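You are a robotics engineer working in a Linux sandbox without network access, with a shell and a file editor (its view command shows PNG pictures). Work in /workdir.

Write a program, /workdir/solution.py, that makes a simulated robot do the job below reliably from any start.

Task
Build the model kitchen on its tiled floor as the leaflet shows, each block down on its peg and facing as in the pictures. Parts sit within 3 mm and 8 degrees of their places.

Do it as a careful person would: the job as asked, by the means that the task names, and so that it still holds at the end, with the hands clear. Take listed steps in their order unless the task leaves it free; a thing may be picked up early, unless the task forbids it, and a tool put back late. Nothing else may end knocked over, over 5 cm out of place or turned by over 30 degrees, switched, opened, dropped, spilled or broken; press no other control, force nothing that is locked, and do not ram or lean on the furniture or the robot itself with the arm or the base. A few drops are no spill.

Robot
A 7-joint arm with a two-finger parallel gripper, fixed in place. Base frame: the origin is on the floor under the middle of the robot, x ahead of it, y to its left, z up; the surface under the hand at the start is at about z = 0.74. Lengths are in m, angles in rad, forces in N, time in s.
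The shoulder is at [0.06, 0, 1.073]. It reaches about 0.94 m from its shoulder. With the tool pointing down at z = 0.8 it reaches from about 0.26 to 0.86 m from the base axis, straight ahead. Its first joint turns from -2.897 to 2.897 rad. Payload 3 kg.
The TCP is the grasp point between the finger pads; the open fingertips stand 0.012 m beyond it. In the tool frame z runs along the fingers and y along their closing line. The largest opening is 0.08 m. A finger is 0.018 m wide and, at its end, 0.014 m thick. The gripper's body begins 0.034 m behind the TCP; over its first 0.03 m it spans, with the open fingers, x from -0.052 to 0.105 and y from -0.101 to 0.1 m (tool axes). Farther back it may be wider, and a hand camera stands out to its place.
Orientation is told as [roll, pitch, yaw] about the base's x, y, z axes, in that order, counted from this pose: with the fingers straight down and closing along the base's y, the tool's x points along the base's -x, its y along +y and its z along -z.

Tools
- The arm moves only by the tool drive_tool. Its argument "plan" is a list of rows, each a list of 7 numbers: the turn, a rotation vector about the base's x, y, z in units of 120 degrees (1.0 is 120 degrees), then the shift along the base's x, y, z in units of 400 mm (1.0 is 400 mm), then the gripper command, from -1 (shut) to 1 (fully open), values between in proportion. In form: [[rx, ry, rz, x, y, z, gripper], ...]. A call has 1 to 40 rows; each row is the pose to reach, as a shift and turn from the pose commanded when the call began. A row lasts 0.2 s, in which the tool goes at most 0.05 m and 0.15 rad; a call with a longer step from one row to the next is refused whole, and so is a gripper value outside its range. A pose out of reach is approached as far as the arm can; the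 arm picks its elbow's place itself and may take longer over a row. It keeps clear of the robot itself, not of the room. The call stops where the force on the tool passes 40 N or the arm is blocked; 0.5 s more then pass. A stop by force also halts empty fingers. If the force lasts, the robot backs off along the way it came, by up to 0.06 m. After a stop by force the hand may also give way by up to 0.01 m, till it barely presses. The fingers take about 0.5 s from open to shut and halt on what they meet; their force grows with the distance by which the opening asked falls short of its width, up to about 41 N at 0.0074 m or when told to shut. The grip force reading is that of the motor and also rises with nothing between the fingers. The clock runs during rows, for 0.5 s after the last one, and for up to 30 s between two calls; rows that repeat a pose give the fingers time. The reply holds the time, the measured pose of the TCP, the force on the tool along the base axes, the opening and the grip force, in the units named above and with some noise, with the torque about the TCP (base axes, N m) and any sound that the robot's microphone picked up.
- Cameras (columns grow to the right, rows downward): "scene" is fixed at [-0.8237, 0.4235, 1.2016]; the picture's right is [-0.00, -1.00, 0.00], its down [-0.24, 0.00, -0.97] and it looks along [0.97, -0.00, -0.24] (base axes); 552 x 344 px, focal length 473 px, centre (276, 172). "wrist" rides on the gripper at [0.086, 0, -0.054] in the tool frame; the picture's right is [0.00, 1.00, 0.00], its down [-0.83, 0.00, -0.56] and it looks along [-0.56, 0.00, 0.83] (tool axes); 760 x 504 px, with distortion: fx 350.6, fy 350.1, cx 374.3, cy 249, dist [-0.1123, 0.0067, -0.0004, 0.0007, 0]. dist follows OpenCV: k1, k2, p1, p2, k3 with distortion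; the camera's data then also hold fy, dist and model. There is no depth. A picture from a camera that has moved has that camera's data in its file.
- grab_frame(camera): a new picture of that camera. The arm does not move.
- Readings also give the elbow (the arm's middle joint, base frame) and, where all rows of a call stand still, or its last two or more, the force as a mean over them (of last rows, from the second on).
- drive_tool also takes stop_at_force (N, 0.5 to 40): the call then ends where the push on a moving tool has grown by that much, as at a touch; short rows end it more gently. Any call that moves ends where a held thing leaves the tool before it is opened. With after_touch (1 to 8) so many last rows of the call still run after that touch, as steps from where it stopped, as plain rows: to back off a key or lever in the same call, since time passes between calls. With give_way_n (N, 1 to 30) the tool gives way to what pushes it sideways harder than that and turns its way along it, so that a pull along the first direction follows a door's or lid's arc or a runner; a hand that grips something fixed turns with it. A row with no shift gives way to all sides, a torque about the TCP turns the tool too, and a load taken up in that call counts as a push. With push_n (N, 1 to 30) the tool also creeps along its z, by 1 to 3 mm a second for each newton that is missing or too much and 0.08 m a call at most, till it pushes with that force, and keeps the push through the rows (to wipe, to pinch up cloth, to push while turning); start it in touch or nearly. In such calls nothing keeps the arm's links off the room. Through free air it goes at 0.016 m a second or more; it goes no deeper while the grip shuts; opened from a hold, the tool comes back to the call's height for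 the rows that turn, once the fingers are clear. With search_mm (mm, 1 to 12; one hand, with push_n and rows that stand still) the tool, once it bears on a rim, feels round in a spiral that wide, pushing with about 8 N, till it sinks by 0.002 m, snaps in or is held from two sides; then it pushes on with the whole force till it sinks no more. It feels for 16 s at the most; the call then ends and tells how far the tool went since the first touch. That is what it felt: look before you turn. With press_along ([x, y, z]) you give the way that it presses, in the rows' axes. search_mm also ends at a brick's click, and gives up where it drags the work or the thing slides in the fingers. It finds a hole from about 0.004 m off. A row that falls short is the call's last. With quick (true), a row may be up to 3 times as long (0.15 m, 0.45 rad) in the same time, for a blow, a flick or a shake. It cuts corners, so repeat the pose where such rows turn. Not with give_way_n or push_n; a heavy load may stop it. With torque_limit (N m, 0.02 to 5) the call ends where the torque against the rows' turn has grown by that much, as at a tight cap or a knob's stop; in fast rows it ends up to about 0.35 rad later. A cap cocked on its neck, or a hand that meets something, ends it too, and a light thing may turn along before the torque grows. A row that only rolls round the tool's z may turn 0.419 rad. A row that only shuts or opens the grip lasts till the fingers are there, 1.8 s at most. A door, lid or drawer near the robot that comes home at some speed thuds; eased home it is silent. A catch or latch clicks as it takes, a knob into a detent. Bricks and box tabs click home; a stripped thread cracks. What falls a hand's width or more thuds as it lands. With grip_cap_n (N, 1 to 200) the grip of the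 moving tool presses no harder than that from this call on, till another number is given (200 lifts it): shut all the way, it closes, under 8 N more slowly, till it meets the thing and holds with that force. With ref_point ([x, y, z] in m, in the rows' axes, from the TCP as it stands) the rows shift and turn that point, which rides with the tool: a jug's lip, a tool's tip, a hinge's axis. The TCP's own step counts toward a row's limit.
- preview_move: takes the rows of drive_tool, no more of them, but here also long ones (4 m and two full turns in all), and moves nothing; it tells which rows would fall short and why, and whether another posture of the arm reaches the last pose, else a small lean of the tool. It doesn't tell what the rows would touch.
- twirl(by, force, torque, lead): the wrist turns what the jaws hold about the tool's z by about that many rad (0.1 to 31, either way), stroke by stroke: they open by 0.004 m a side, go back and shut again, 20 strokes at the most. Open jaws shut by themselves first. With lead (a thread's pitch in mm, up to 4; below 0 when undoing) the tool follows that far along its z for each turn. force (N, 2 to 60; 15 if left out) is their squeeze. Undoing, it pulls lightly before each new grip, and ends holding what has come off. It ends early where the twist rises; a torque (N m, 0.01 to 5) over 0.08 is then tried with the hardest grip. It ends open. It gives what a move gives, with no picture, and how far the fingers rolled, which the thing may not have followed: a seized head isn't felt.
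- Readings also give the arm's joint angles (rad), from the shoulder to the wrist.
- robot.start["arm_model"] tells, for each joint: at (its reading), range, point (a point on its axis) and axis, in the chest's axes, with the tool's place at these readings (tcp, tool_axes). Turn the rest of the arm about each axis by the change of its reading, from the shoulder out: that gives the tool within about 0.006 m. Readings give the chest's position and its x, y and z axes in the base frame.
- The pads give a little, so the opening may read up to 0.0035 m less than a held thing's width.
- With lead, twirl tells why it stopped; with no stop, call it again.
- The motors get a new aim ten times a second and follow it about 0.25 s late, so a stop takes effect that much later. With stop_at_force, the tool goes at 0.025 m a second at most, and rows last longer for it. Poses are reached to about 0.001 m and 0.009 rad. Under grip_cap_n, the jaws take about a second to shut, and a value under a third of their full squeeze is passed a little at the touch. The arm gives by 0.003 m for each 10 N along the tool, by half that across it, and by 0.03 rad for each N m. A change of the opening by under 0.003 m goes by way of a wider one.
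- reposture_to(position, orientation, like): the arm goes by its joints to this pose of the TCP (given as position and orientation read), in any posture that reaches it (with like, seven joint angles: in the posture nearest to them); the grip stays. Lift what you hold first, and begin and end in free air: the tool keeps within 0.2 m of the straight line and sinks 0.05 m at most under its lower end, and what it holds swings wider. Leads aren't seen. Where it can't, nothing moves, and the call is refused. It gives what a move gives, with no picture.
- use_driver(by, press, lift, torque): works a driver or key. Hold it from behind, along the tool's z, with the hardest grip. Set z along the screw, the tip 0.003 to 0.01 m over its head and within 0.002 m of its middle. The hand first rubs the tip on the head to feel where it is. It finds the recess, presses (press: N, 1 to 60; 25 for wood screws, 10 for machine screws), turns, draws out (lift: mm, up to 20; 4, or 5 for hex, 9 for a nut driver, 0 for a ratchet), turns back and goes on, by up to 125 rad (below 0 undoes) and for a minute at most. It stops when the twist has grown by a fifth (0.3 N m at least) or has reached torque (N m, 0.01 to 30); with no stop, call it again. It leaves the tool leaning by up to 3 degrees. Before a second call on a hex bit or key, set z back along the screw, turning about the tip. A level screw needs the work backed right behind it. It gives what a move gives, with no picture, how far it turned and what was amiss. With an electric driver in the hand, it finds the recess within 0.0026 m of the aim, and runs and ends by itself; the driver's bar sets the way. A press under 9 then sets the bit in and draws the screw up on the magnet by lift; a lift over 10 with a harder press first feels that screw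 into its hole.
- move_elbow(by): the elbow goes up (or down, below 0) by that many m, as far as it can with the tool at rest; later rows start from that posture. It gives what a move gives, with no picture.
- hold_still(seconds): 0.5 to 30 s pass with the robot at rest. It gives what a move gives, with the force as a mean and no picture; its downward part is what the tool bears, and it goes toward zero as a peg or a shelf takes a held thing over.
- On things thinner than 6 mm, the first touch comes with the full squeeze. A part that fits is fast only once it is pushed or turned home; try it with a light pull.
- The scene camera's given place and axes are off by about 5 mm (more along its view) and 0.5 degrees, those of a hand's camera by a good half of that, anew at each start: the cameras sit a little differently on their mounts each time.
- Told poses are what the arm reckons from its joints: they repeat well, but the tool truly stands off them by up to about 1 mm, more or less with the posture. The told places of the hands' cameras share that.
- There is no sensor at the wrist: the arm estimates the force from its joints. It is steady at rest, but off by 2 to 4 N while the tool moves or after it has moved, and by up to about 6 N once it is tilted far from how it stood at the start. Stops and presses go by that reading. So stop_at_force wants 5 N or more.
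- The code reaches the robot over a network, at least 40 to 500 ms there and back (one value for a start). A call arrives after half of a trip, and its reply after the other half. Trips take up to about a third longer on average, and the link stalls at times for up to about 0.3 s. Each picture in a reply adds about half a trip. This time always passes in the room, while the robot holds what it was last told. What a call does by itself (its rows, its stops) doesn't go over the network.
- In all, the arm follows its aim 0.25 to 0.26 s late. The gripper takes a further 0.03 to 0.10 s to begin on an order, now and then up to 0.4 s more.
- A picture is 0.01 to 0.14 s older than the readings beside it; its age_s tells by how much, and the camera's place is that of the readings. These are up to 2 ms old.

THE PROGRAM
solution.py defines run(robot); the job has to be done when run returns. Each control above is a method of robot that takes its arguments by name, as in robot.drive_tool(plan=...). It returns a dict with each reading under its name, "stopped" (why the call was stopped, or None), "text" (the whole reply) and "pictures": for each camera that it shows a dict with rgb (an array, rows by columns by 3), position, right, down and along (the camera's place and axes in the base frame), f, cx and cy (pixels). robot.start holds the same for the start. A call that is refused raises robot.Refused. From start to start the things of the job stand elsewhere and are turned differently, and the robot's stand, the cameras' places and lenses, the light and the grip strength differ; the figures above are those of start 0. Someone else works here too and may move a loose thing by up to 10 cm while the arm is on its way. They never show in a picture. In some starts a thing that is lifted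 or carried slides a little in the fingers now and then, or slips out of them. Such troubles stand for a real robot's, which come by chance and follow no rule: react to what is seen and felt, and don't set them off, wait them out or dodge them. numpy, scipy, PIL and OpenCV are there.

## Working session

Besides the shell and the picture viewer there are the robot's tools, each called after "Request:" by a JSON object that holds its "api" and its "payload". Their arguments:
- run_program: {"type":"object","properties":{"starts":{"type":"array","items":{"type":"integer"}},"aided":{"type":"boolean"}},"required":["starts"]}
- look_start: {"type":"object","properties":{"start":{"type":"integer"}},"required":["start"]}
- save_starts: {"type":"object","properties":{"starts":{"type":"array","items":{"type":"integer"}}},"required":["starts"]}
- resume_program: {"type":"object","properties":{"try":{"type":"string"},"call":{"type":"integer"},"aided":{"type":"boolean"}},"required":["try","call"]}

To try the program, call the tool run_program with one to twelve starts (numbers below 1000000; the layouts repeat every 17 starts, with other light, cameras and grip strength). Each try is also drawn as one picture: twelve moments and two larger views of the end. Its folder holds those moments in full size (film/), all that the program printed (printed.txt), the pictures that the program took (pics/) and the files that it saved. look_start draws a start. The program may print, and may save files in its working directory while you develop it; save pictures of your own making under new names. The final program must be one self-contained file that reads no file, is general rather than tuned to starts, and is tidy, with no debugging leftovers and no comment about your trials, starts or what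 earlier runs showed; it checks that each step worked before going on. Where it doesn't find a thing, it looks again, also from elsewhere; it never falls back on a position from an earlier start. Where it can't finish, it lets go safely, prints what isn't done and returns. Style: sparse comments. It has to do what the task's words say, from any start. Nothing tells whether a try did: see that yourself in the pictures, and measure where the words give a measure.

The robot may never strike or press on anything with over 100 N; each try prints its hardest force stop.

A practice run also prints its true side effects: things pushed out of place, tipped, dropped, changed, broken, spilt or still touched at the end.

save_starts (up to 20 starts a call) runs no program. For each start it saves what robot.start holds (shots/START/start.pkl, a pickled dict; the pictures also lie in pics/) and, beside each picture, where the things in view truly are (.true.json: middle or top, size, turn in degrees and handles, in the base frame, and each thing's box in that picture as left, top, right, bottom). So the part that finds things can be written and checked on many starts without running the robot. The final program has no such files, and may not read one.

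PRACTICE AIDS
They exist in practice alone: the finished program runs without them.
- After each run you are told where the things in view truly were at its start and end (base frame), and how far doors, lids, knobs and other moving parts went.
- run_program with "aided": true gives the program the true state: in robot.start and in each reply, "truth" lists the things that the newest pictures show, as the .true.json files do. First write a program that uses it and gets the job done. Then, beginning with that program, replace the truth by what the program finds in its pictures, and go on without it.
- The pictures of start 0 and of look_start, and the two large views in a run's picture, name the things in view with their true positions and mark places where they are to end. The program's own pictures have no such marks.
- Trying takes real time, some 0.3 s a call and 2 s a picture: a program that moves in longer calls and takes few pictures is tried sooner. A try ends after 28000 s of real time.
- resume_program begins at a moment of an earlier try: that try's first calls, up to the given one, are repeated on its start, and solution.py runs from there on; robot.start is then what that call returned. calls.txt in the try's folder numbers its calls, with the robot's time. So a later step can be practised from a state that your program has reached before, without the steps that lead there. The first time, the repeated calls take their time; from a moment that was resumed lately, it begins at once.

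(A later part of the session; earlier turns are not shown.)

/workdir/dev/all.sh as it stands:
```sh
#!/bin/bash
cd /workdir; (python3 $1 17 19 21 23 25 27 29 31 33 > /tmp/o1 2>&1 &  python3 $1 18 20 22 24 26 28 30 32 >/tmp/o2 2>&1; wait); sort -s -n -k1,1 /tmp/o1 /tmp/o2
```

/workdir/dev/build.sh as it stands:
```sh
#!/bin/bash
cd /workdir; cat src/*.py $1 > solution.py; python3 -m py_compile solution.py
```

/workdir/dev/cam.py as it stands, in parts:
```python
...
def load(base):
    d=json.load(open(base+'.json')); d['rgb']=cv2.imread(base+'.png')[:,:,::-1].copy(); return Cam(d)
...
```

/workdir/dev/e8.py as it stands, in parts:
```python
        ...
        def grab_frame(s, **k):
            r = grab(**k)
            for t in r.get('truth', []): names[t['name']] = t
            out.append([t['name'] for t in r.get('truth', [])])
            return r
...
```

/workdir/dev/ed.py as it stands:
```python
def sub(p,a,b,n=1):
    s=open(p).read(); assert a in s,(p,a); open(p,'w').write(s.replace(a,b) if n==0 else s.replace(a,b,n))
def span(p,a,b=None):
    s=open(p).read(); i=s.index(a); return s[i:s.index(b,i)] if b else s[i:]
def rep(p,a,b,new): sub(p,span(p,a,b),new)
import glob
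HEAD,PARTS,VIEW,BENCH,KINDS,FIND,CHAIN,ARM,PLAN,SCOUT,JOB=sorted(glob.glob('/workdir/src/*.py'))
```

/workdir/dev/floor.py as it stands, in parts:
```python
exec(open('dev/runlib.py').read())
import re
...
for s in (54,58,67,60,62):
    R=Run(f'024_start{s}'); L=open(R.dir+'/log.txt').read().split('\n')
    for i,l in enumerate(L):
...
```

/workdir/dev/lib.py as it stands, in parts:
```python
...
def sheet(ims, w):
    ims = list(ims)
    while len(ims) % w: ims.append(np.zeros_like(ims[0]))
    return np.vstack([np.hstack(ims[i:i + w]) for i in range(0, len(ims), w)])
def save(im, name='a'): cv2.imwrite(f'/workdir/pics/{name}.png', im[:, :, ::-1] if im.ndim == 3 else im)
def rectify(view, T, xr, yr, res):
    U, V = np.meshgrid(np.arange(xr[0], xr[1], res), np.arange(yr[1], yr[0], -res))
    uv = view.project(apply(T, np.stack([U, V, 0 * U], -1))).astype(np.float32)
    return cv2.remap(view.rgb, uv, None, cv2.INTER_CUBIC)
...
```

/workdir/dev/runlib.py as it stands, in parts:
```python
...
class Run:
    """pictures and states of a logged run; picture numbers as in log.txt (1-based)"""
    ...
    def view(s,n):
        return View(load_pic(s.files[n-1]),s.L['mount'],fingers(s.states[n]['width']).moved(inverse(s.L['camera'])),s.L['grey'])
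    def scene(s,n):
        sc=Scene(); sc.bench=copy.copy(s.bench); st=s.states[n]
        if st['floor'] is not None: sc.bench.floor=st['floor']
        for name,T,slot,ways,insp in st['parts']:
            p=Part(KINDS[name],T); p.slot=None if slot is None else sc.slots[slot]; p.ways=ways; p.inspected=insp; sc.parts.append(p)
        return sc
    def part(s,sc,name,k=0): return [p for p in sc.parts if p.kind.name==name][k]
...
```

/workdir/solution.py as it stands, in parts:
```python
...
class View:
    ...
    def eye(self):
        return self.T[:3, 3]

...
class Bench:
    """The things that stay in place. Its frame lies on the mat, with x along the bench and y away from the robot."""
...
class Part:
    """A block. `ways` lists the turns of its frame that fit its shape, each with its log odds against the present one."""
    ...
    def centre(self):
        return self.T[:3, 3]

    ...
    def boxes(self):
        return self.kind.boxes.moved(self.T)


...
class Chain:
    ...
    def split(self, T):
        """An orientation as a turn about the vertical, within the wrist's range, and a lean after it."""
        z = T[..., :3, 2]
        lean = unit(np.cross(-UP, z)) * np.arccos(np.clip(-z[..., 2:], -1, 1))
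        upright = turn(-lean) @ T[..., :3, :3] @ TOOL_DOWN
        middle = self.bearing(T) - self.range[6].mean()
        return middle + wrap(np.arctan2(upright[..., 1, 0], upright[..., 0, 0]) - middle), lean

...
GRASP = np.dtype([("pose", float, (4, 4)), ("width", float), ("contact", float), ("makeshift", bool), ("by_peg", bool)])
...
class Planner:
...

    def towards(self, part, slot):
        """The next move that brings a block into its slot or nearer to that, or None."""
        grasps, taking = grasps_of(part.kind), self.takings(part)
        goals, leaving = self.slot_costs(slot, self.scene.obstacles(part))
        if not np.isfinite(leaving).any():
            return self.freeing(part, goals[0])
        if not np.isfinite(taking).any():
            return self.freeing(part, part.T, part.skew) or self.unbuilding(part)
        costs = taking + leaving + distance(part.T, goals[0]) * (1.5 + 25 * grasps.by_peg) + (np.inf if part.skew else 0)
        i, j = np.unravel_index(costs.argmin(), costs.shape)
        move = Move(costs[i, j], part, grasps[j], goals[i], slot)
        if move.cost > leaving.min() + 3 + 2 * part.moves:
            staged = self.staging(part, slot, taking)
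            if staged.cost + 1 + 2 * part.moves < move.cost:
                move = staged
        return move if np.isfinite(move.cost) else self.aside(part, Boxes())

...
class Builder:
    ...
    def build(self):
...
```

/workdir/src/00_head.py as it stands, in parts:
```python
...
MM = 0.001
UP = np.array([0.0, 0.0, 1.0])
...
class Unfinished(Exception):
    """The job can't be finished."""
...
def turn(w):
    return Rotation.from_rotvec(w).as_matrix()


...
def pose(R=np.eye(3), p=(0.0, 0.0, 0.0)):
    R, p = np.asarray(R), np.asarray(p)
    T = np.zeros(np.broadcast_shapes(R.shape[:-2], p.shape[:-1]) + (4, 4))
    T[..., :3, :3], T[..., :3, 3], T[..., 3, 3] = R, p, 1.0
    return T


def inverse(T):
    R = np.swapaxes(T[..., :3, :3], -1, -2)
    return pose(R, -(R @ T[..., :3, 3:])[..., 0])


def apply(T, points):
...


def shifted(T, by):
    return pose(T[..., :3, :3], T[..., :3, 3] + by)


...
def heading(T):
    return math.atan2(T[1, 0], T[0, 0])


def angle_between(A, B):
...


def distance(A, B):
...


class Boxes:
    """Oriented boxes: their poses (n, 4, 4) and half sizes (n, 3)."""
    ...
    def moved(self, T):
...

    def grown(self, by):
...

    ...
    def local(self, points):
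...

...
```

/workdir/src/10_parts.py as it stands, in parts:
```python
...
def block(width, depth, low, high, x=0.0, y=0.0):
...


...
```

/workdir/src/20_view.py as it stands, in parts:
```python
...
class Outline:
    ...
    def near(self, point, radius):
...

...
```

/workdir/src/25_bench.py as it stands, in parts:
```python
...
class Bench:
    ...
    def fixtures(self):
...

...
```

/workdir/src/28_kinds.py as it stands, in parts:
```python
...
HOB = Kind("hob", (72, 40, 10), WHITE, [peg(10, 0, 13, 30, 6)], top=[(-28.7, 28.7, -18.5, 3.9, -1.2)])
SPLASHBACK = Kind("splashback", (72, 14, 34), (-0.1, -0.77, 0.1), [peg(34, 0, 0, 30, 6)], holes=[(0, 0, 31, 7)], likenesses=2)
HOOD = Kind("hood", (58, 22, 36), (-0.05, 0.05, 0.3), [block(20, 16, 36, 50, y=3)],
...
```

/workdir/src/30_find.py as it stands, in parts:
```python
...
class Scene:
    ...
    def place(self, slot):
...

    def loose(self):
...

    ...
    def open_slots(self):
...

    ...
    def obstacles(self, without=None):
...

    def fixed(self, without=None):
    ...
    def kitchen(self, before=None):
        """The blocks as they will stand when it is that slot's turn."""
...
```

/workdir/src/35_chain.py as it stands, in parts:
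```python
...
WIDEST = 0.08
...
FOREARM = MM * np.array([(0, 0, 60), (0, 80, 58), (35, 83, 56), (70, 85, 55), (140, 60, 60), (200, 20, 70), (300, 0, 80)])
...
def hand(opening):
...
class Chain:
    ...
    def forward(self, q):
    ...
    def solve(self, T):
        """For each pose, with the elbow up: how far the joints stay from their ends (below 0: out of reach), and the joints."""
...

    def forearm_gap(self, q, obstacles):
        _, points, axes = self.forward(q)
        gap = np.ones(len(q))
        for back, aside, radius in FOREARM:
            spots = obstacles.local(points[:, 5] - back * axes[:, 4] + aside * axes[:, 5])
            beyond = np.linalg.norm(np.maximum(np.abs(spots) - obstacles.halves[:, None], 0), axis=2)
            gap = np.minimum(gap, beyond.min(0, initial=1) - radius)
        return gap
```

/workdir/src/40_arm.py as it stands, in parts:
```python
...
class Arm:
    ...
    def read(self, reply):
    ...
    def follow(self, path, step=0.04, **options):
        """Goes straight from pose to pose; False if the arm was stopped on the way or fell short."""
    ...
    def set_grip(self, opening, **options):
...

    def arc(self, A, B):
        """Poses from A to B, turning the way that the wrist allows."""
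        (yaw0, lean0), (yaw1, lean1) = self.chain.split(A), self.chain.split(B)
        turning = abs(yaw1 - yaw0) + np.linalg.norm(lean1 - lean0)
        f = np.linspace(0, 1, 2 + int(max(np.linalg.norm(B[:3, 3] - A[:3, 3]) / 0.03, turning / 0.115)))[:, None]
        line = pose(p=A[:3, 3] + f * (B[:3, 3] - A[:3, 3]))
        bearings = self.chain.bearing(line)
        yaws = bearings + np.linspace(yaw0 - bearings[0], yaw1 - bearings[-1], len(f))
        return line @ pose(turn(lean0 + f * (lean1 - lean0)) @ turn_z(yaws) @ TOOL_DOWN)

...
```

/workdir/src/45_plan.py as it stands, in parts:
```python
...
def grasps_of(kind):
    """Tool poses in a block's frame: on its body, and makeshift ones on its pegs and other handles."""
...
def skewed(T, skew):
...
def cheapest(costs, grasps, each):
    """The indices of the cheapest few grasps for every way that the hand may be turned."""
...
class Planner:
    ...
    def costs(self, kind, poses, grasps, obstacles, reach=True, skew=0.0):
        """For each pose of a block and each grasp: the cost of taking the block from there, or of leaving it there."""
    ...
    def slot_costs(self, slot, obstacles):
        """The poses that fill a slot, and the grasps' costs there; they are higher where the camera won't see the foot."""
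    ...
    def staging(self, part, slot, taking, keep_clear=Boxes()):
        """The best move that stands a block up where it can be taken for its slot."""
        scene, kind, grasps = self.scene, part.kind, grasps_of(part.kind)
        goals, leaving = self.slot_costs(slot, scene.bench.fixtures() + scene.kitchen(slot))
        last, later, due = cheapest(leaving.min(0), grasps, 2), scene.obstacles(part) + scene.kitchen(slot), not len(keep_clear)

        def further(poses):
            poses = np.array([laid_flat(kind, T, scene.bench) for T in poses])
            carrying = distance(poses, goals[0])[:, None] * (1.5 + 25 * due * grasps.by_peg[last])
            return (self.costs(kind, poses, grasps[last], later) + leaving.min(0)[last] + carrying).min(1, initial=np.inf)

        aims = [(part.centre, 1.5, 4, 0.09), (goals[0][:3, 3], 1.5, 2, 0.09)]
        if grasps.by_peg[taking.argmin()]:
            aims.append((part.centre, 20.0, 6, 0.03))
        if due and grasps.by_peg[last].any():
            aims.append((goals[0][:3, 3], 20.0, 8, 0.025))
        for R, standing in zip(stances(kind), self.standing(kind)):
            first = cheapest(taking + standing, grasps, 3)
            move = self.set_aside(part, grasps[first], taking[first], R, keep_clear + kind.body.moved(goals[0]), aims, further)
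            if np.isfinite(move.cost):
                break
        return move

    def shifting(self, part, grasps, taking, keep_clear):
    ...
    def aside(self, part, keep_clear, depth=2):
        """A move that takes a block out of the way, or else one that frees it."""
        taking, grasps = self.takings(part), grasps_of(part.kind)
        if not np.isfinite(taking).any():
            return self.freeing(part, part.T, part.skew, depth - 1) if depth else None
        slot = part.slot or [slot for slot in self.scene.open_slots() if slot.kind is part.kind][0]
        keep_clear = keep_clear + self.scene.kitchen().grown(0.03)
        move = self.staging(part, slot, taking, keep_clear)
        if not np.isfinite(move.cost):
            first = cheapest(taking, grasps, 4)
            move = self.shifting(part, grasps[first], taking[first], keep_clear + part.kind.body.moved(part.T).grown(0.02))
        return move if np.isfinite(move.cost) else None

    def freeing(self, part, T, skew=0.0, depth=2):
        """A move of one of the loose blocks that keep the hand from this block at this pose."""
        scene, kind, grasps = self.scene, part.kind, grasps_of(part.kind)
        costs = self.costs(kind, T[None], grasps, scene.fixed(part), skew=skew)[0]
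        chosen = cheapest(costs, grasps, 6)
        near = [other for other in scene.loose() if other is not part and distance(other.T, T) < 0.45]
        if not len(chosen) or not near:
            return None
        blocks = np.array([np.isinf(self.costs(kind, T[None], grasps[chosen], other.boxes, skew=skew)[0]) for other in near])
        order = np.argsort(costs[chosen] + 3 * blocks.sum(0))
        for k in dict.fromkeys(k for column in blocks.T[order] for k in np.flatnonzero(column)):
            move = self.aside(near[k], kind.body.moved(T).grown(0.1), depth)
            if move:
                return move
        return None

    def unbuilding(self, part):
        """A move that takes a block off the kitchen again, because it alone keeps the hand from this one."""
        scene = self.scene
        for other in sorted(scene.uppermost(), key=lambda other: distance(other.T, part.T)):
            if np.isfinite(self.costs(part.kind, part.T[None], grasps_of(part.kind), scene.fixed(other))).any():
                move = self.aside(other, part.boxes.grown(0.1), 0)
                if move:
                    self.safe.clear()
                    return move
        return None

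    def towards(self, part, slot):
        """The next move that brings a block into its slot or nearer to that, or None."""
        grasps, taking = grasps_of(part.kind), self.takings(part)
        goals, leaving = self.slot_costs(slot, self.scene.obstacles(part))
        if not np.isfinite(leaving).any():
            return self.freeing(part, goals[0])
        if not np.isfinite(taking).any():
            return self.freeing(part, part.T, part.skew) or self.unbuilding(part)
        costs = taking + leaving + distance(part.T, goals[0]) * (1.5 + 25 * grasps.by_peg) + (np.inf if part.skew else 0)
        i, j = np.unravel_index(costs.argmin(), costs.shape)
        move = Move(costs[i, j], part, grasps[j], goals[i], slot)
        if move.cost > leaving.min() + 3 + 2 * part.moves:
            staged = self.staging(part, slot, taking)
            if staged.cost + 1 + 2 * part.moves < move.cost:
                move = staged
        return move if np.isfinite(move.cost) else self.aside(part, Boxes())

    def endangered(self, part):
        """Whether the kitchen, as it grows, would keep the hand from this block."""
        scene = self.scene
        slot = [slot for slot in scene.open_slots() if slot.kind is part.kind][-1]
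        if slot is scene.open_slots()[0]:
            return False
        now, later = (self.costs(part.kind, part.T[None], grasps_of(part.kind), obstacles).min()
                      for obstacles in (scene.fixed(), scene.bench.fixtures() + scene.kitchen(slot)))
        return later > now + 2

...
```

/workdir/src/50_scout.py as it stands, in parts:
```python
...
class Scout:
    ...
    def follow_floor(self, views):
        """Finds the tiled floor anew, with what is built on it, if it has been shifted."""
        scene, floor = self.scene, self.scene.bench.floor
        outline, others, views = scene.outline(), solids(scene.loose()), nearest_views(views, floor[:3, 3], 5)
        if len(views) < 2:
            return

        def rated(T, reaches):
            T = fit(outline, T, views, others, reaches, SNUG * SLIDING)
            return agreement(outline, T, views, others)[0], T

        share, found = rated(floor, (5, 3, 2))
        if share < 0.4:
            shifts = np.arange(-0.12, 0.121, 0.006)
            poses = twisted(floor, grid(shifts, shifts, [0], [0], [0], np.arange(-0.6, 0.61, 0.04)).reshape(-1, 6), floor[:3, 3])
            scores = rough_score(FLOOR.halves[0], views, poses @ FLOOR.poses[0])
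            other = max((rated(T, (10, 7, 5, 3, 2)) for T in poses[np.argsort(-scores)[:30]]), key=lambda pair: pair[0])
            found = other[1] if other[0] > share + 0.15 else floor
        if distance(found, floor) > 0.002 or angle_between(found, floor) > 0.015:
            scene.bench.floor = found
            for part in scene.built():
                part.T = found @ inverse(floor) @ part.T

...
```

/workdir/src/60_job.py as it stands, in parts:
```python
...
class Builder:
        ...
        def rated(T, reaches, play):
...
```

```bash
cd /workdir; python3 - <<'EOF'
exec(open('dev/ed.py').read())
sub(SCOUT,"        if len(views) < 2:\n            return\n\n        def rated(T, reaches)","        if len(views) < 3:\n            return\n\n        def rated(T, reaches)")
sub(SCOUT,"if distance(found, floor) > 0.002 or angle_between(found, floor) > 0.015:","if distance(found, floor) > 0.0025 or angle_between(found, floor) > 0.02:")
EOF
cat > dev/splash.py <<'EOF'
exec(open('dev/runlib.py').read())
ims=[]
for s in (51,52,54,56,58,62,63,65,66,67):
    R=Run(f'024_start{s}'); best=[]
    for n in sorted(R.states)[-3:]:
        v=R.view(n); sc=R.scene(n); p=R.part(sc,'splashback')
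        best.append(v)
    v=best[0]; slot=[x for x in sc.slots if x.kind is SPLASHBACK][0]
    T=sc.place(slot)@pose(turn([math.pi/2,0,0]),(0,-.007,0))
    im=rectify(v,T,(-.045,.045),(-.03,.03),.00025); im=np.uint8(np.clip(im*(150/np.percentile(im,70)),0,255))
    cv2.putText(im,f'{s} {math.degrees(heading(inverse(sc.bench.floor)@p.T)):.0f}',(5,20),0,.6,(255,0,0),2); ims.append(im)
save(sheet(ims,4))
EOF
python3 dev/splash.py; cat shots/0/pics/000_scene.true.json | python3 -c "
import json,sys
d=json.load(sys.stdin); print([k for k in d]); print([t for t in d['things'] if 'splash' in json.dumps(t)])"
```

```text
['time_s', 'things']
[{'name': 'splashback block', 'centre': [0.413, 0.72, 0.76], 'size': [0.072, 0.014, 0.04], 'yaw': -111.0, 'tilt': 0, 'foot_top_z': [0.74, 0.78], 'box': [153, 213, 178, 229]}]
```

View /workdir/pics/a.png

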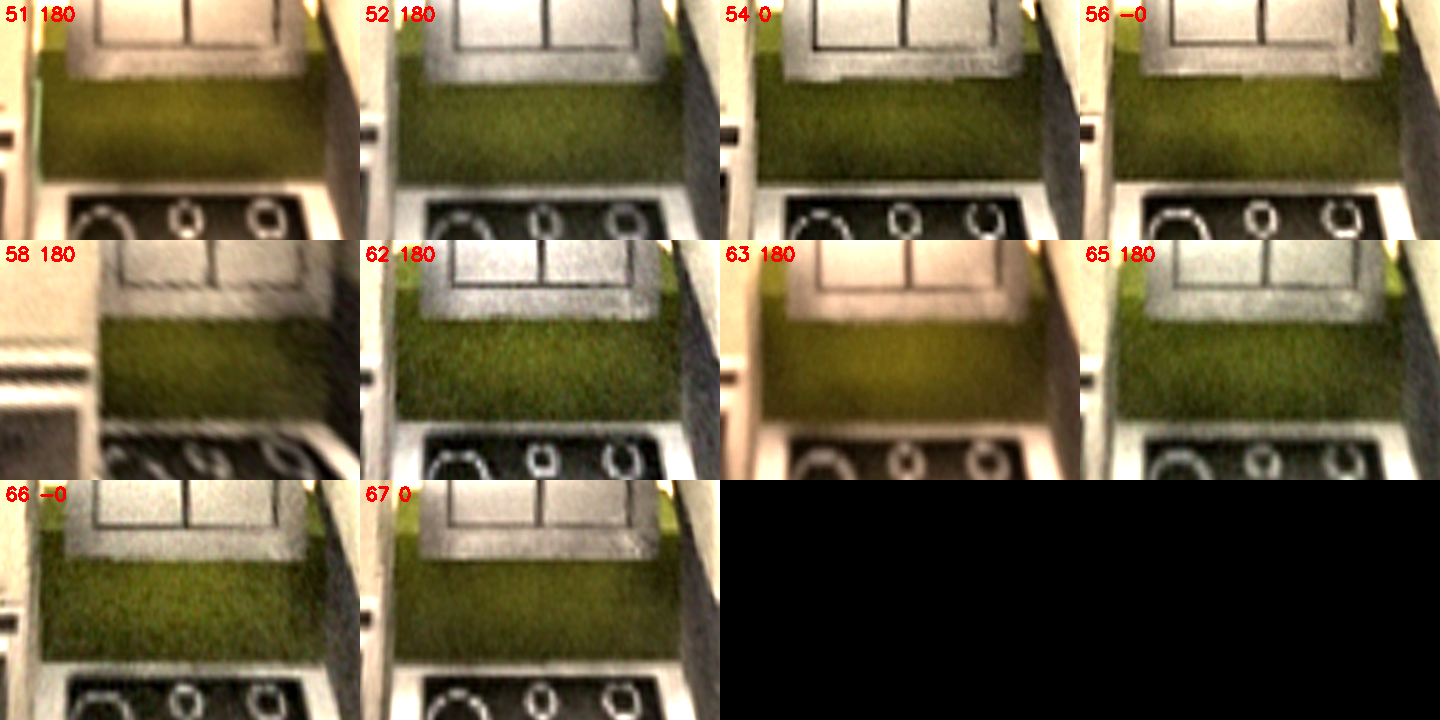

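```bash
cd /workdir; while pgrep -f dev/plan.py >/dev/null; do sleep 5; done; cut -c1-330 /tmp/plan_new.out | tail -9; grep -c -E "STUCK|NOROUTE|Error" /tmp/plan_new.out; dev/build.sh dev/logger.py
```

```text
25 108s ! isl>(-259,80)P:14.8/0/0 spl>(-599,-70):9.4/0/0 spl:5.4/45/45 ove>(-389,-19):5.0/15/15 isl>(60,-39):6.6/0/0 islP:6.1/0/0 isl:4.7/0/0 sca>(260,-79):6.2/15/15
26 125s ! isl>(-561,60):7.5/0/0 ove>(-91,160):1.2/0/0 low>(-271,120):1.2/0/0 low>(-191,-59):1.4/15/15 spl>(498,-80):10.7/15/15 spl:5.3/45/45 isl>(368,69):1.9/17/30 lar>(518,-80):8.6/15/15 lar>(258,60):2.3/30/60 isl>(68,-49):6.7/0/0 islP:6.3/0/0 isl:4.4/0/0 sca>(318,20):4.6/15/15
27 230s ! isl>(-329,-20):5.9/0/0 ! lar>(229,110):0.7/0/0 ! lar>(229,110):0.6/0/0 ! lar>(229,110):0.6/0/0 ! lar>(229,110):0.6/0/0 ! lar>(229,110):0.6/0/0 ! lar>(229,110):0.6/0/0 ! lar>(229,110):0.6/0/0 ! lar>(229,110):0.6/0/0 ! lar>(229,110):0.6/0/0 ! lar>(229,110):0.6/0/0 ! lar>(229,110):0.6/0/0 ! lar>(229,110):0.6/0/0 ! lar>(22
28 64s low:4.4/30/30 ove>(-221,50):2.9/15/15 cof:3.4/45/45 cup>(-81,170):1.0/12/30 fri>(588,-49):6.1/30/30 fri>(408,30):2.7/30/60 lar>(88,170):1.7/21/60 isl>(68,-49):6.7/0/0 islP:6.3/0/0 isl>(238,10):1.9/15/15 isl>(-331,120)P:18.3/19/30 isl:4.1/0/0 sca>(228,-69):4.4/12/15
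29 61s ! isl>(-542,-40):6.6/0/0 low>(-412,0):1.5/0/0 isl>(297,-49):0.9/0/0 isl>(27,-9):6.8/0/0 islP:5.5/0/0 isl:4.4/0/0 sca>(277,-39):3.5/0/0
30 46s ! isl>(540,-79):6.6/0/0 ove>(-409,-49):4.6/45/45 isl>(90,-49):8.5/15/15 islP:6.8/0/0 isl:4.4/0/0 tap>(370,0):10.4/15/15 tap>(370,0):4.9/30/42
31 149s ! isl>(-250,110)P:13.9/0/0 ! lar>(129,160):0.5/0/0 ! isl>(249,80):1.1/0/0 ! sca>(539,-69):8.9/30/30 low>(-140,150):2.5/22/15 cup>(-380,100):3.4/30/30 isl>(319,20):1.1/15/15 isl>(299,10):0.7/0/0 isl>(299,10):0.6/0/0 isl>(299,10):0.6/0/0 isl>(299,10):0.6/0/0 isl>(299,10):0.6/0/0 isl>(299,10):0.6/0/0 isl>(299,10):0.6/0/0 is
32 65s low>(-210,-19):1.5/15/15 lar>(559,-79):7.4/15/15 lar:3.5/30/60 isl>(69,-49):8.3/13/0 islP:6.3/0/0 isl>(299,-19):1.6/0/0 isl>(228,70)P:15.3/0/0 isl:4.1/0/0 tap:3.2/0/0
33 57s ! isl>(-560,-79):6.7/0/0 low>(-110,160):1.0/0/0 hoo>(-190,-29):4.8/15/62 isl>(-210,-59):1.2/15/15 isl>(99,-49):8.1/30/30 islP:7.1/0/0 isl:4.4/0/0 tap>(359,-69):10.2/0/0 tap:6.1/45/45 sca:3.2/15/15
0
```

```bash
cd /workdir; cat > /tmp/e3.py <<'EOF'
exec(open('dev/ed.py').read())
rep(CHAIN,"    def forearm_gap(self, q, obstacles):",None,'''    def forearm(self, q):
        """The middles of the balls round the forearm: (balls, n, 3)."""
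        _, points, axes = self.forward(q)
        return np.array([points[:, 5] - back * axes[:, 4] + aside * axes[:, 5] for back, aside, _ in FOREARM])

    def forearm_gap(self, q, obstacles):
        gap = np.ones(len(q))
        for spots, radius in zip(self.forearm(q), FOREARM[:, 2]):
            beyond = np.linalg.norm(np.maximum(np.abs(obstacles.local(spots)) - obstacles.halves[:, None], 0), axis=2)
            gap = np.minimum(gap, beyond.min(0, initial=1) - radius)
        return gap
''')
sub(ARM,'''    def arc(self, A, B):''','''    def space(self, T):
        """Boxes round the hand and the forearm at a pose."""
        spots = self.chain.forearm(self.chain.solve(T[None])[1])[:, 0]
        return hand(WIDEST).moved(T) + Boxes(pose(p=spots), np.repeat(FOREARM[:, 2], 3))

    def arc(self, A, B):''')
rep(PLAN,"        near = [other for other in scene.loose() if other is not part and distance(other.T, T) < 0.45]","    def unbuilding(",'''        near = [other for other in scene.loose() if other is not part and distance(other.T, T) < 0.45 and other.moves < 5]
        if not len(chosen) or not near:
            return None
        blocks = np.array([np.isinf(self.costs(kind, T[None], grasps[chosen], other.boxes, skew=skew)[0]) for other in near])
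        for j in np.argsort(costs[chosen] + 3 * blocks.sum(0)):
            for k in np.flatnonzero(blocks[:, j]):
                space = self.arm.space(skewed(T @ grasps.pose[chosen[j]], skew)).grown(0.02)
                move = self.aside(near[k], kind.body.moved(T).grown(0.1) + space, depth)
                if move:
                    return move
                blocks[k] = False
        return None

''')
EOF
python3 /tmp/e3.py; (python3 dev/plan.py 27 21 > /tmp/o1 & python3 dev/plan.py 31 23 > /tmp/o2; wait); cat /tmp/o1 /tmp/o2 | cut -c1-700
```

```text
27 89s ! isl>(-329,-20):5.9/0/0 ! lar>(49,160):0.7/0/0 ! fri>(-80,160):1.0/15/15 ! tap>(170,-79)H:8.5/30/30 fri>(-220,69):0.6/0/0 hob:3.5/15/15 cof:3.4/45/45 lar>(179,160):1.4/13/45 isl>(70,-49):6.9/0/0 islP:6.3/0/0 isl>(280,-19):2.2/12/30 isl:4.0/0/0
21 86s ! isl>(240,-39):5.6/0/0 hob:3.1/0/0 ove>(-229,90):3.6/27/45 spl>(540,-89):10.8/0/0 spl>(90,-49):4.8/30/60 fri>(510,60):2.7/15/67 lar>(190,40):2.0/7/45 isl>(350,30):0.8/0/0 isl>(-229,-79):1.5/0/0 lar>(540,-39):8.9/30/30 lar:3.4/30/60 isl>(70,-49):6.8/0/0 islP:6.3/0/0 isl:4.0/0/0 tap:4.7/30/30 sca>(230,20):4.3/10/15
31 134s ! isl>(-250,110)P:13.9/0/0 ! lar>(79,160):0.5/0/0 ! isl>(359,-69):1.1/0/0 ! sca>(259,90):6.6/30/30 low>(-140,150):2.5/22/15 low>(-140,150):0.9/0/0 low>(-140,150):0.9/0/0 low>(-140,150):0.9/0/0 low>(-140,150):0.9/0/0 low>(-140,150):0.9/0/0 low>(-140,150):0.9/0/0 low>(-140,150):0.9/0/0 low>(-140,150):0.9/0/0 low>(-140,150):0.9/0/0 low>(-140,150):0.9/0/0 low>(-140,150):0.9/0/0 low>(-140,150):0.9/0/0 low>(-140,150):0.9/0/0 low>(-140,150):0.9/0/0 low>(-140,150):0.9/0/0 low>(-140,150):0.9/0/0 low>(-140,150):0.9/0/0 low>(-140,150):0.9/0/0 low>(-140,150):0.9/0/0 low>(-140,150):0.9/0/0 low>(-140,150):0.9/0/0 low>(-140,150):0.9/0/0 low>(-140,150):0.9/0/0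 low>(-140,150):0.9/0/0 low>(-140,150):0
23 57s cof>(177,-51):1.9/0/0 isl>(67,-52):7.1/15/15 islP:6.2/0/0 isl>(-302,-34):2.0/2/15 isl:4.5/0/0
```

```bash
cd /workdir; cat > /tmp/e4.py <<'EOF'
exec(open('dev/ed.py').read())
sub(PLAN,'''        goals, leaving = self.slot_costs(slot, scene.bench.fixtures() + scene.kitchen(slot))
        last, later, due = cheapest(leaving.min(0), grasps, 2), scene.obstacles(part) + scene.kitchen(slot), not len(keep_clear)
''','''        later, due = scene.obstacles(part) + scene.kitchen(slot), not len(keep_clear)
        goals, leaving = self.slot_costs(slot, later if due else scene.bench.fixtures() + scene.kitchen(slot))
        last = cheapest(leaving.min(0), grasps, 2)
''')
sub(PLAN,"return self.freeing(part, part.T, part.skew, depth - 1) if depth else None","return self.uncovering(part, depth - 1) if depth else None")
rep(PLAN,"    def freeing(self, part, T, skew=0.0, depth=2):","        chosen = cheapest(costs, grasps, 6)",'''    def freeing(self, part, T, costs, skew=0.0, depth=2):
        """A move of one of the loose blocks that keep the hand from this block at a pose, where the grasps would have these costs."""
        scene, kind, grasps = self.scene, part.kind, grasps_of(part.kind)
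''')
sub(PLAN,"    def unbuilding(self, part):",'''    def uncovering(self, part, depth=2):
        costs = self.costs(part.kind, part.T[None], grasps_of(part.kind), self.scene.fixed(part), skew=part.skew)[0]
        return self.freeing(part, part.T, costs, part.skew, depth)

    def clearing(self, part, slot, taking=0.0):
        goals, costs = self.slot_costs(slot, self.scene.fixed(part))
        best = (costs + taking).min(1).argmin()
        return self.freeing(part, goals[best], costs[best] + taking)

    def unbuilding(self, part):''')
sub(PLAN,"            return self.freeing(part, goals[0])\n","            return self.clearing(part, slot)\n")
sub(PLAN,"return self.freeing(part, part.T, part.skew) or self.unbuilding(part)","return self.uncovering(part) or self.unbuilding(part)")
sub(PLAN,"        return move if np.isfinite(move.cost) else self.aside(part, Boxes())\n",'''        if np.isfinite(move.cost):
            return move
        return not part.skew and self.clearing(part, slot, taking) or self.aside(part, Boxes())
''')
rep(PLAN,"    def endangered(self, part):",None,'''    def rescuing(self, part):
        """A move that is due if the kitchen, as it grows, would keep the hand from this block."""
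        scene = self.scene
        slot = [slot for slot in scene.open_slots() if slot.kind is part.kind][-1]
        if slot is scene.open_slots()[0] or part.moves > 2:
            return None
        now, later = (self.costs(part.kind, part.T[None], grasps_of(part.kind), obstacles).min()
                      for obstacles in (scene.fixed(), scene.bench.fixtures() + scene.kitchen(slot)))
        return self.aside(part, part.boxes, 2 * np.isinf(later)) if later > now + 2 else None

    def rescue(self):
        for part in self.scene.loose():
            if part not in self.safe or distance(part.T, self.safe[part]) > 0.01:
                move = self.rescuing(part)
                if move:
                    return move
                self.safe[part] = part.T
        return None
''')
EOF
python3 /tmp/e4.py; time dev/all.sh dev/plan.py > /tmp/plan_new.out 2>&1; cut -c1-420 /tmp/plan_new.out
```

```text
Still running in the background as job /tmp/bash_jobs.1000/11e5568c2976 (pid 10330).
```

```bash
cd /workdir; grep -l RESUME dev/* runs/*/solution.py | head -20; ls dev; cat dev/resume.py 2>/dev/null
```

```text
dev/logger.py
dev/solution_015.txt
dev/solution_024.txt
runs/013_start0/solution.py
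runs/013_start5/solution.py
runs/014_start1/solution.py
runs/014_start10/solution.py
runs/014_start11/solution.py
runs/014_start2/solution.py
runs/014_start3/solution.py
runs/014_start4/solution.py
runs/015_start35/solution.py
runs/015_start37/solution.py
runs/015_start40/solution.py
runs/015_start41/solution.py
runs/015_start42/solution.py
runs/015_start44/solution.py
runs/015_start45/solution.py
runs/015_start47/solution.py
runs/024_start51/solution.py
all.sh
ba.py
basic.py
build.sh
cam.py
crops.py
det.py
drift.py
e1.py
e10.py
e2.py
e3.py
e4.py
e5.py
e6.py
e7.py
e8.py
e9.py
ed.py
ends.py
faces.pkl
faces.py
fake.py
floor.py
forearm.py
geom.py
hold.py
hold1.py
lib.py
logger.py
lowers.py
marks.py
marks2.py
marks3.py
marks_data.py
ori.py
pegs.py
pegs2.py
pl.py
plan.py
runlib.py
seat.py
seats.py
show.py
small.py
solution_015.txt
solution_024.txt
splash.py
tap.py
x004.npy
x005.npy
x12.npy
```

```bash
cd /workdir; cut -c1-420 /tmp/plan_new.out; grep -A25 "def RESUME" runs/02[0-3]*/solution.py | cut -c1-200 | head -50
```

```text
17 90s ! isl>(-570,-80):6.8/0/0 spl:3.4/15/15 isl>(239,0):0.9/0/0 isl>(-180,-79):9.3/16/30 islP:7.7/0/0 isl:4.4/0/0 sca>(219,-9):5.6/19/30
18 98s ! isl>(-589,-69):6.8/0/0 hob>(-509,20)P:9.7/15/15 lar>(110,170):1.9/30/30 isl>(60,-49):6.7/0/0 islP:6.0/0/0 isl>(300,-19):1.8/4/15 isl:4.4/0/0 tap:3.6/15/15 sca>(210,-39):6.3/30/30
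19 68s wid>(2,0):2.7/30/41 low>(-277,-39):1.8/13/30 fri>(542,-79):5.4/15/15 fri:4.2/30/60 isl>(62,-49):7.1/15/15 islP:6.1/0/0 isl>(-247,110)P:15.1/15/15 isl:4.0/0/0 sca>(-227,50):4.4/15/15
20 94s ! isl>(251,-39):7.0/0/0 hoo>(-388,-79):7.5/0/0 hoo>(-398,-79):3.6/30/60 ove>(-118,160):1.7/0/0 cof>(-388,160):3.2/45/45 isl>(271,100):1.4/15/15 isl>(-178,-39):9.4/30/30 islP:8.2/0/0 isl>(401,-69):1.9/0/0 isl:4.1/0/0 tap>(381,20):9.5/0/0 tap>(381,20):5.1/30/42 sca:5.0/17/0
21 104s ! isl>(240,-39):5.6/0/0 hob:3.1/0/0 ove>(-229,90):3.6/27/45 spl>(540,-89):10.8/0/0 spl>(90,-49):4.8/30/60 fri>(510,60):2.7/15/67 lar>(190,40):2.0/7/45 isl>(350,30):0.8/0/0 isl>(-229,-79):1.5/0/0 lar>(540,-39):8.9/30/30 lar:3.4/30/60 isl>(70,-49):6.8/0/0 islP:6.3/0/0 isl:4.0/0/0 tap:4.7/30/30 sca>(230,20):4.3/10/15
22 61s ! isl>(-571,-89):7.4/0/0 ! sca>(178,-79):5.0/0/0 low>(-191,-29):1.7/0/0 cof>(-351,130):1.5/15/15 isl>(28,-9):7.1/0/0 islP:5.6/0/0 isl>(378,50):1.9/1/15 isl:4.4/0/0 tap:4.5/15/15
23 69s cof>(177,-51):1.9/0/0 isl>(67,-52):7.1/15/15 islP:6.2/0/0 isl>(-302,-34):2.0/2/15 isl:4.5/0/0
24 72s ! isl>(-279,160)P:15.5/0/0 ! tap>(160,-79)H:4.6/0/0 low>(-119,150):1.5/0/0 low>(-489,-9):3.5/15/15 ove>(-369,20):7.3/0/0 ove>(-369,20):2.9/30/60 isl>(250,-19):1.0/15/15 isl>(70,-49):8.0/30/30 islP:6.3/0/0 isl:4.4/0/0 sca:5.6/15/15
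25 82s ! isl>(-259,80)P:14.8/0/0 spl>(-599,-70):9.4/0/0 spl:5.4/45/45 ove>(-389,-19):5.0/15/15 isl>(60,-39):6.6/0/0 islP:6.1/0/0 isl:4.7/0/0 sca>(260,-79):6.2/15/15
26 95s ! isl>(-561,60):7.5/0/0 ove>(-91,160):1.2/0/0 low>(-281,160):1.5/0/0 low>(-191,-59):1.4/15/15 spl>(498,-80):10.7/15/15 spl:5.3/45/45 isl>(-261,-19):2.3/17/30 lar>(518,-80):8.6/15/15 lar>(248,60):2.2/30/60 isl>(68,-49):6.7/0/0 islP:6.3/0/0 isl:4.4/0/0 sca>(318,20):4.6/15/15
27 69s ! isl>(-329,-20):5.9/0/0 ! lar>(49,160):0.7/0/0 ! fri>(-80,160):1.0/15/15 ! tap>(170,-79)H:8.5/30/30 fri>(-230,69):0.6/0/0 hob:3.7/15/15 cof:3.4/45/45 lar>(179,160):1.4/13/45 isl>(70,-49):6.9/0/0 islP:6.3/0/0 isl>(280,-19):2.2/12/30 isl:4.0/0/0
28 59s low:4.4/30/30 ove>(-221,50):2.9/15/15 cof:3.4/45/45 cup>(-81,170):1.0/12/30 fri>(588,-49):6.1/30/30 fri>(408,30):2.7/30/60 lar>(88,170):1.7/21/60 isl>(68,-49):6.7/0/0 islP:6.3/0/0 isl>(238,10):1.9/15/15 isl>(-331,120)P:19.0/19/30 isl:4.1/0/0 sca>(228,-69):4.4/12/15
29 58s ! isl>(-542,-40):6.6/0/0 low>(-412,0):1.5/0/0 isl>(297,-49):0.9/0/0 isl>(27,-9):6.8/0/0 islP:5.5/0/0 isl:4.4/0/0 sca>(277,-39):3.5/0/0
30 46s ! isl>(540,-79):6.6/0/0 ove>(-409,-49):4.6/45/45 isl>(90,-49):8.5/15/15 islP:6.8/0/0 isl:4.4/0/0 tap>(370,0):10.4/15/15 tap:5.8/30/60
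31 66s ! isl>(-250,110)P:13.9/0/0 ! lar>(79,160):0.5/0/0 ! isl>(359,-69):1.1/0/0 ! sca>(259,90):6.6/30/30 low:7.0/48/45 cup>(-380,100):3.4/30/30 isl>(-240,-69):1.4/15/15 fri>(-380,80):10.7/45/45 fri>(-380,100):2.3/30/60 isl>(69,-49):6.7/0/0 islP:6.3/0/0 isl>(219,0):1.4/0/0 isl:4.4/0/0
32 50s ! isl>(569,-79):10.0/15/15 low>(-71,160):1.2/15/15 lar>(-281,100):7.6/30/30 isl>(69,-49):8.3/13/0 islP:6.3/0/0 isl>(299,-19):1.6/0/0 isl:4.5/0/0 tap:3.2/0/0
33 56s ! isl>(-560,-79):6.7/0/0 low>(-110,160):1.0/0/0 hoo>(-190,-29):4.8/15/62 isl>(-210,-59):1.2/15/15 isl>(99,-49):8.1/30/30 islP:7.1/0/0 isl:4.4/0/0 tap>(359,-69):10.2/0/0 tap:5.8/30/60 sca:3.2/15/15
```

```bash
cd /workdir; cat > /tmp/e5.py <<'EOF'
exec(open('dev/ed.py').read())
rep(PLAN,"    def freeing(self, part, T, costs, skew=0.0, depth=2):","    def towards(",'''    def freeing(self, part, T, costs, movable, skew=0.0, depth=2):
        """A move of one of the blocks that keep the hand from this block at a pose, where the grasps would have these costs."""
        kind, grasps = part.kind, grasps_of(part.kind)
        chosen = cheapest(costs, grasps, 6)
        near = [other for other in movable if other is not part and distance(other.T, T) < 0.45 and other.moves < 5]
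        if not len(chosen) or not near:
            return None
        near.sort(key=lambda other: -other.centre[2])
        blocks = np.array([np.isinf(self.costs(kind, T[None], grasps[chosen], other.boxes, skew=skew)[0]) for other in near])
        for j in np.argsort(costs[chosen] + 3 * blocks.sum(0)):
            for k in np.flatnonzero(blocks[:, j]):
                space = self.arm.space(skewed(T @ grasps.pose[chosen[j]], skew)).grown(0.02)
                move = self.aside(near[k], kind.body.moved(T).grown(0.1) + space, depth)
                if move:
                    return move
                blocks[k] = False
        return None

    def uncovering(self, part, depth=2):
        """A move that helps the hand to get at a block: of a loose one if that is enough, else of a built one."""
        scene = self.scene
        self.safe.pop(part, None)
        for obstacles, movable in ((scene.fixed(part), scene.loose()), (scene.bench.fixtures(), scene.parts)):
            costs = self.costs(part.kind, part.T[None], grasps_of(part.kind), obstacles, skew=part.skew)[0]
            if np.isfinite(costs).any():
                return self.freeing(part, part.T, costs, movable, part.skew, depth)
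        return None

    def clearing(self, part, slot, taking=0.0):
        """A move that helps the hand to bring a block to its slot."""
        goals, costs = self.slot_costs(slot, self.scene.fixed(part))
        best = (costs + taking).min(1).argmin()
        return self.freeing(part, goals[best], costs[best] + taking, self.scene.loose())

''')
sub(PLAN,"return self.uncovering(part) or self.unbuilding(part)","return self.uncovering(part)")
sub(PLAN,"return self.aside(part, part.boxes, 2 * np.isinf(later)) if later > now + 2 else None","return self.aside(part, part.boxes, 3 * np.isinf(later)) if later >= now + 2 else None")
sub(PLAN,"if slot is scene.open_slots()[0] or part.moves > 2:","if slot is scene.open_slots()[0] or part.moves > 4:")
EOF
python3 /tmp/e5.py
cat > dev/resume.py <<'EOF'
"""usage: resume.py RUN PIC [extra.py] -> solution.py that takes up the logged state; prints the call to resume from"""
exec(open('dev/runlib.py').read())
import base64,subprocess
R=Run(sys.argv[1]); n=int(sys.argv[2]); st=R.states[n]
s0=pickle.load(open(f"/workdir/shots/{int(R.dir.split('start')[1])%17}/start.pkl",'rb'))
data=dict(st=st,L={k:v for k,v in R.L.items() if k!='states'},model=s0['arm_model'])
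subprocess.run(['dev/build.sh','dev/logger.py'])
open('solution.py','a').write('''
import base64
_D = pickle.loads(base64.b64decode(%r))
def RESUME(B):
    st, L, arm, sc = _D['st'], _D['L'], B.arm, B.scene
    arm.camera, arm.mount, arm.grey, arm.offset = L['camera'], L['mount'], L['grey'], L['offset']
    arm.read(arm.robot.start); kinds = {s.kind.name: s.kind for s in sc.slots}
    sc.bench = Bench.__new__(Bench)
    for k, v in L['bench'].items(): setattr(sc.bench, k, Boxes(*v) if isinstance(v, tuple) else v)
    for name, T, slot, ways, insp in st['parts']:
        p = Part(kinds[name], T); p.slot = None if slot is None else sc.slots[slot]; p.ways, p.inspected = ways, insp; sc.parts.append(p)
    B.scout.find_bench = lambda: EXTRA(B) if 'EXTRA' in globals() else None
    B.scout.surveys = 1; arm.grip = arm.width
    if st['held']:
        B.held, B.hold, arm.grip = Part(kinds[st['held']], np.eye(4)), st['hold'], 0.0
        B.held.ways = B.held.ways[:0]; B.held.inspected = True
        B.grasp = np.rec.array([(inverse(B.hold), arm.width + 0.0004, 0.4, False, False)], GRASP)[0]; arm.load = B.held.kind.boxes.moved(B.hold)
_run2 = run
def run(robot):
    class P:
        Refused = robot.Refused
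        def __getattr__(self, k): return getattr(robot, k)
    p = P(); p.start = dict(robot.hold_still(seconds=0.5), arm_model=robot.start.get('arm_model', _D['model']), pictures=robot.grab_frame(camera='wrist')['pictures'])
    _run2(p)
'''%base64.b64encode(pickle.dumps(data)).decode()+(open(sys.argv[3]).read() if len(sys.argv)>3 else ''))
print('call',st['call'],'held',st['held'])
EOF
grep -n -A8 "^# put (16.5,-65" runs/024_start54/log.txt runs/024_start63/log.txt | cut -c1-140; python3 - <<'EOF'
import pickle,numpy as np
a=[pickle.load(open(f'/workdir/shots/{s}/start.pkl','rb'))['arm_model'] for s in (0,1,3)]
for m in a: print(m['at'],m['point'][:2],m['tcp'])
EOF
```

```text
runs/024_start54/log.txt:1415:# put (16.5,-65.0,67.9 y0.0 t0.0) slot
runs/024_start54/log.txt-1416-  868 t=1927 cpu=319 n=18  [0.3681, 0.1745, 0.8601] w 0.0135 F [1.7, -2.9, -0.1] q 0.3 -0.1 0.3 2.9 0.1 0.4 -0
runs/024_start54/log.txt-1417-  869 pic 234
runs/024_start54/log.txt-1418-# check_hold  =>  share 0.87 d [-0.3  0.4 -0.4] rot [ 0.2  0.2 -0.1]
runs/024_start54/log.txt-1419-  870 t=1929 cpu=319 n=3 {'stop_at_force': 8} [0.368, 0.1742, 0.8513] w 0.0135 F [0.8, -2.0, 0.5] q 0.3 -0.1 0
runs/024_start54/log.txt-1420-  871 t=1930 cpu=319 n=1 {'stop_at_force': 8} [0.3672, 0.1733, 0.8517] w 0.0135 F [1.6, -2.5, 0.9] q 0.3 -0.1 
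runs/024_start54/log.txt-1421-  872 t=1931 cpu=319 n=2  [0.3683, 0.1731, 0.8516] w 0.0135 F [1.9, -3.3, 1.1] q 0.3 -0.1 0.3 2.9 0.1 0.3 -0.3
runs/024_start54/log.txt-1422-  873 t=1932 cpu=319 n=2  [0.3673, 0.1744, 0.8526] w 0.0135 F [1.4, -1.8, -0.8] q 0.3 -0.1 0.3 2.9 0.1 0.3 -0.
runs/024_start54/log.txt-1423-  874 t=1933 cpu=319 n=2  [0.3672, 0.1733, 0.8514] w 0.0135 F [2.4, -1.1, -0.1] q 0.3 -0.1 0.3 2.9 0.1 0.3 -0.
--
runs/024_start63/log.txt:819:# put (16.5,-65.0,67.9 y-0.0 t0.0) slot
runs/024_start63/log.txt-820-  500 t=1119 cpu=272 n=10  [0.3306, 0.2787, 0.8616] w 0.0135 F [-1.9, -0.1, 0.2] q 0.3 0.1 0.5 2.6 -0.1 0.8 0.0
runs/024_start63/log.txt-821-  501 pic 136
runs/024_start63/log.txt-822-# check_hold  =>  share 0.73 d [ 0.5 -0.5  0.3] rot [-0.2 -1.5  0. ]
runs/024_start63/log.txt-823-  502 t=1121 cpu=272 n=4 {'stop_at_force': 8} [0.3308, 0.2785, 0.8525] w 0.0135 F [-1.5, -0.1, 0.9] q 0.3 0.1 0
runs/024_start63/log.txt-824-  503 t=1122 cpu=272 n=1 {'stop_at_force': 8} [0.3306, 0.2776, 0.8516] w 0.0135 F [-1.8, -0.2, 0.8] q 0.3 0.1 0
runs/024_start63/log.txt-825-  504 t=1123 cpu=272 n=2  [0.3307, 0.2786, 0.8527] w 0.0135 F [-2.1, 0.0, 0.6] q 0.3 0.1 0.5 2.6 -0.1 0.8 0.1  
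runs/024_start63/log.txt-826-  505 t=1124 cpu=272 n=2  [0.3306, 0.2779, 0.8526] w 0.0135 F [-2.0, 0.6, 1.0] q 0.3 0.1 0.5 2.6 -0.1 0.8 0.1  
runs/024_start63/log.txt-827-  506 t=1126 cpu=272 n=17 {'stop_at_force': 7} [0.3303, 0.278, 0.8486] w 0.0135 F [-1.4, 0.1, 1.4] q 0.3 0.1 0.
[0.7292, -0.24784, 0.01361, 2.50821, 0.00419, 0.88069, 0.7395] [[0.06, 0.0, 0.0], [0.06, 0.0, 0.0]] [0.3835, 0.2972, -0.061]
[1.01002, -0.42045, 0.01588, 2.68973, 0.00803, 0.87022, 1.01823] [[0.06, 0.0, 0.0], [0.06, 0.0, 0.0]] [0.2581, 0.3265, -0.0684]
[-0.05445, -0.26616, -0.06702, 2.5679, -0.02356, 0.83898, -0.10332] [[0.06, 0.0, 0.0], [0.06, 0.0, 0.0]] [0.4825, -0.0515, -0.0756]
```

```bash
cd /workdir; cat > dev/drop.txt <<'EOF'
def EXTRA(B):
    arm, sc = B.arm, B.scene
    target = pose(arm.T[:3, :3], apply(sc.bench.floor, np.array(DROP) * MM))
    arm.follow([shifted(arm.T, 0.03 * UP), pose(arm.T[:3, :3], np.r_[target[:2, 3], arm.T[2, 3] + 0.03]), target, target])
    arm.set_grip(0.05); arm.follow([arm.T] * 3)
    B.scout.amiss.append(arm.T[:3, 3]); B.held, arm.load = None, Boxes()
    if STOP:
        def stop(*a): raise Unfinished('data')
        B.scout.update = stop
EOF
cat > dev/drop.sh <<'EOF'
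#!/bin/bash
# run pic "x,y,z" stop
cd /workdir; (echo "DROP, STOP = ($3), $4"; cat dev/drop.txt) > /tmp/extra.py; python3 dev/resume.py $1 $2 /tmp/extra.py
EOF
chmod +x dev/drop.sh; dev/drop.sh 024_start63 136 "-25,-52,88" 1
```

```text
call 501 held tap
```

Request:
{"api": "resume_program", "payload": {"try": "024_start63", "call": 501}}

```text
start 63: the program ran to its end; ended at 1150 s after 18 calls; force stops 0; side effects: none; picture: runs/026_start63/film.png
truly, at the start (base frame, m): model floor middle [0.366, 0.338, 0.76], turned -45.0 degrees; wide drawer block middle [0.158, 0.448, 0.779], turned -50.0 degrees; hob worktop block middle [0.006, 0.567, 0.758], turned -30.0 degrees; splashback block middle [0.148, 0.638, 0.77], turned -101.0 degrees; cooker hood block middle [0.366, 0.549, 0.775], turned 24.0 degrees; low drawer block middle [0.132, 0.73, 0.769], turned 97.0 degrees; double oven block middle [0.243, 0.638, 0.788], turned -161.0 degrees; top cupboard block middle [0.354, 0.709, 0.762], turned -178.0 degrees; tall larder block middle [0.619, 0.355, 0.823], turned 87.0 degrees; low drawer block middle [0.075, 0.475, 0.769], turned -56.0 degrees; coffee machine block middle [0.174, 0.526, 0.788], turned 5.0 degrees; top cupboard block middle [0.247, 0.78, 0.762], turned 41.0 degrees; tall larder block middle [0.659, 0.195, 0.823], turned 39.0 degrees; tall fridge block middle [0.646, 0.275, 0.823], turned 65.0 degrees; island unit block middle [0.745, 0.296, 0.768], turned 21.0 degrees; island unit block middle [0.53, 0.209, 0.778], turned 122.0 degrees
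truly, at the end (base frame, m): model floor middle [0.366, 0.338, 0.76], turned -45.0 degrees; wide drawer block middle [0.425, 0.367, 0.794], turned -45.0 degrees; hob worktop block middle [0.425, 0.367, 0.825], turned -45.0 degrees; splashback block middle [0.434, 0.376, 0.847], turned 135.0 degrees; cooker hood block middle [0.432, 0.373, 0.886], turned -45.0 degrees; low drawer block middle [0.465, 0.327, 0.784], turned -45.0 degrees; double oven block middle [0.385, 0.408, 0.836], turned -45.0 degrees; top cupboard block middle [0.386, 0.408, 0.89], turned 45.0 degrees; tall larder block middle [0.326, 0.466, 0.838], turned -44.0 degrees; low drawer block middle [0.385, 0.408, 0.784], turned -45.0 degrees; coffee machine block middle [0.465, 0.327, 0.836], turned -44.0 degrees; top cupboard block middle [0.465, 0.327, 0.89], turned -45.0 degrees; tall larder block middle [0.494, 0.298, 0.838], turned -45.0 degrees; tall fridge block middle [0.356, 0.437, 0.838], turned -45.0 degrees; island unit block middle [0.31, 0.324, 0.793], turned -45.0 degrees; island unit block middle [0.273, 0.36, 0.793], turned -45.0 degrees
Stopped: data. Not in place: tap, scale.
t=1150 cpu=3 pics=5 open=2
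```

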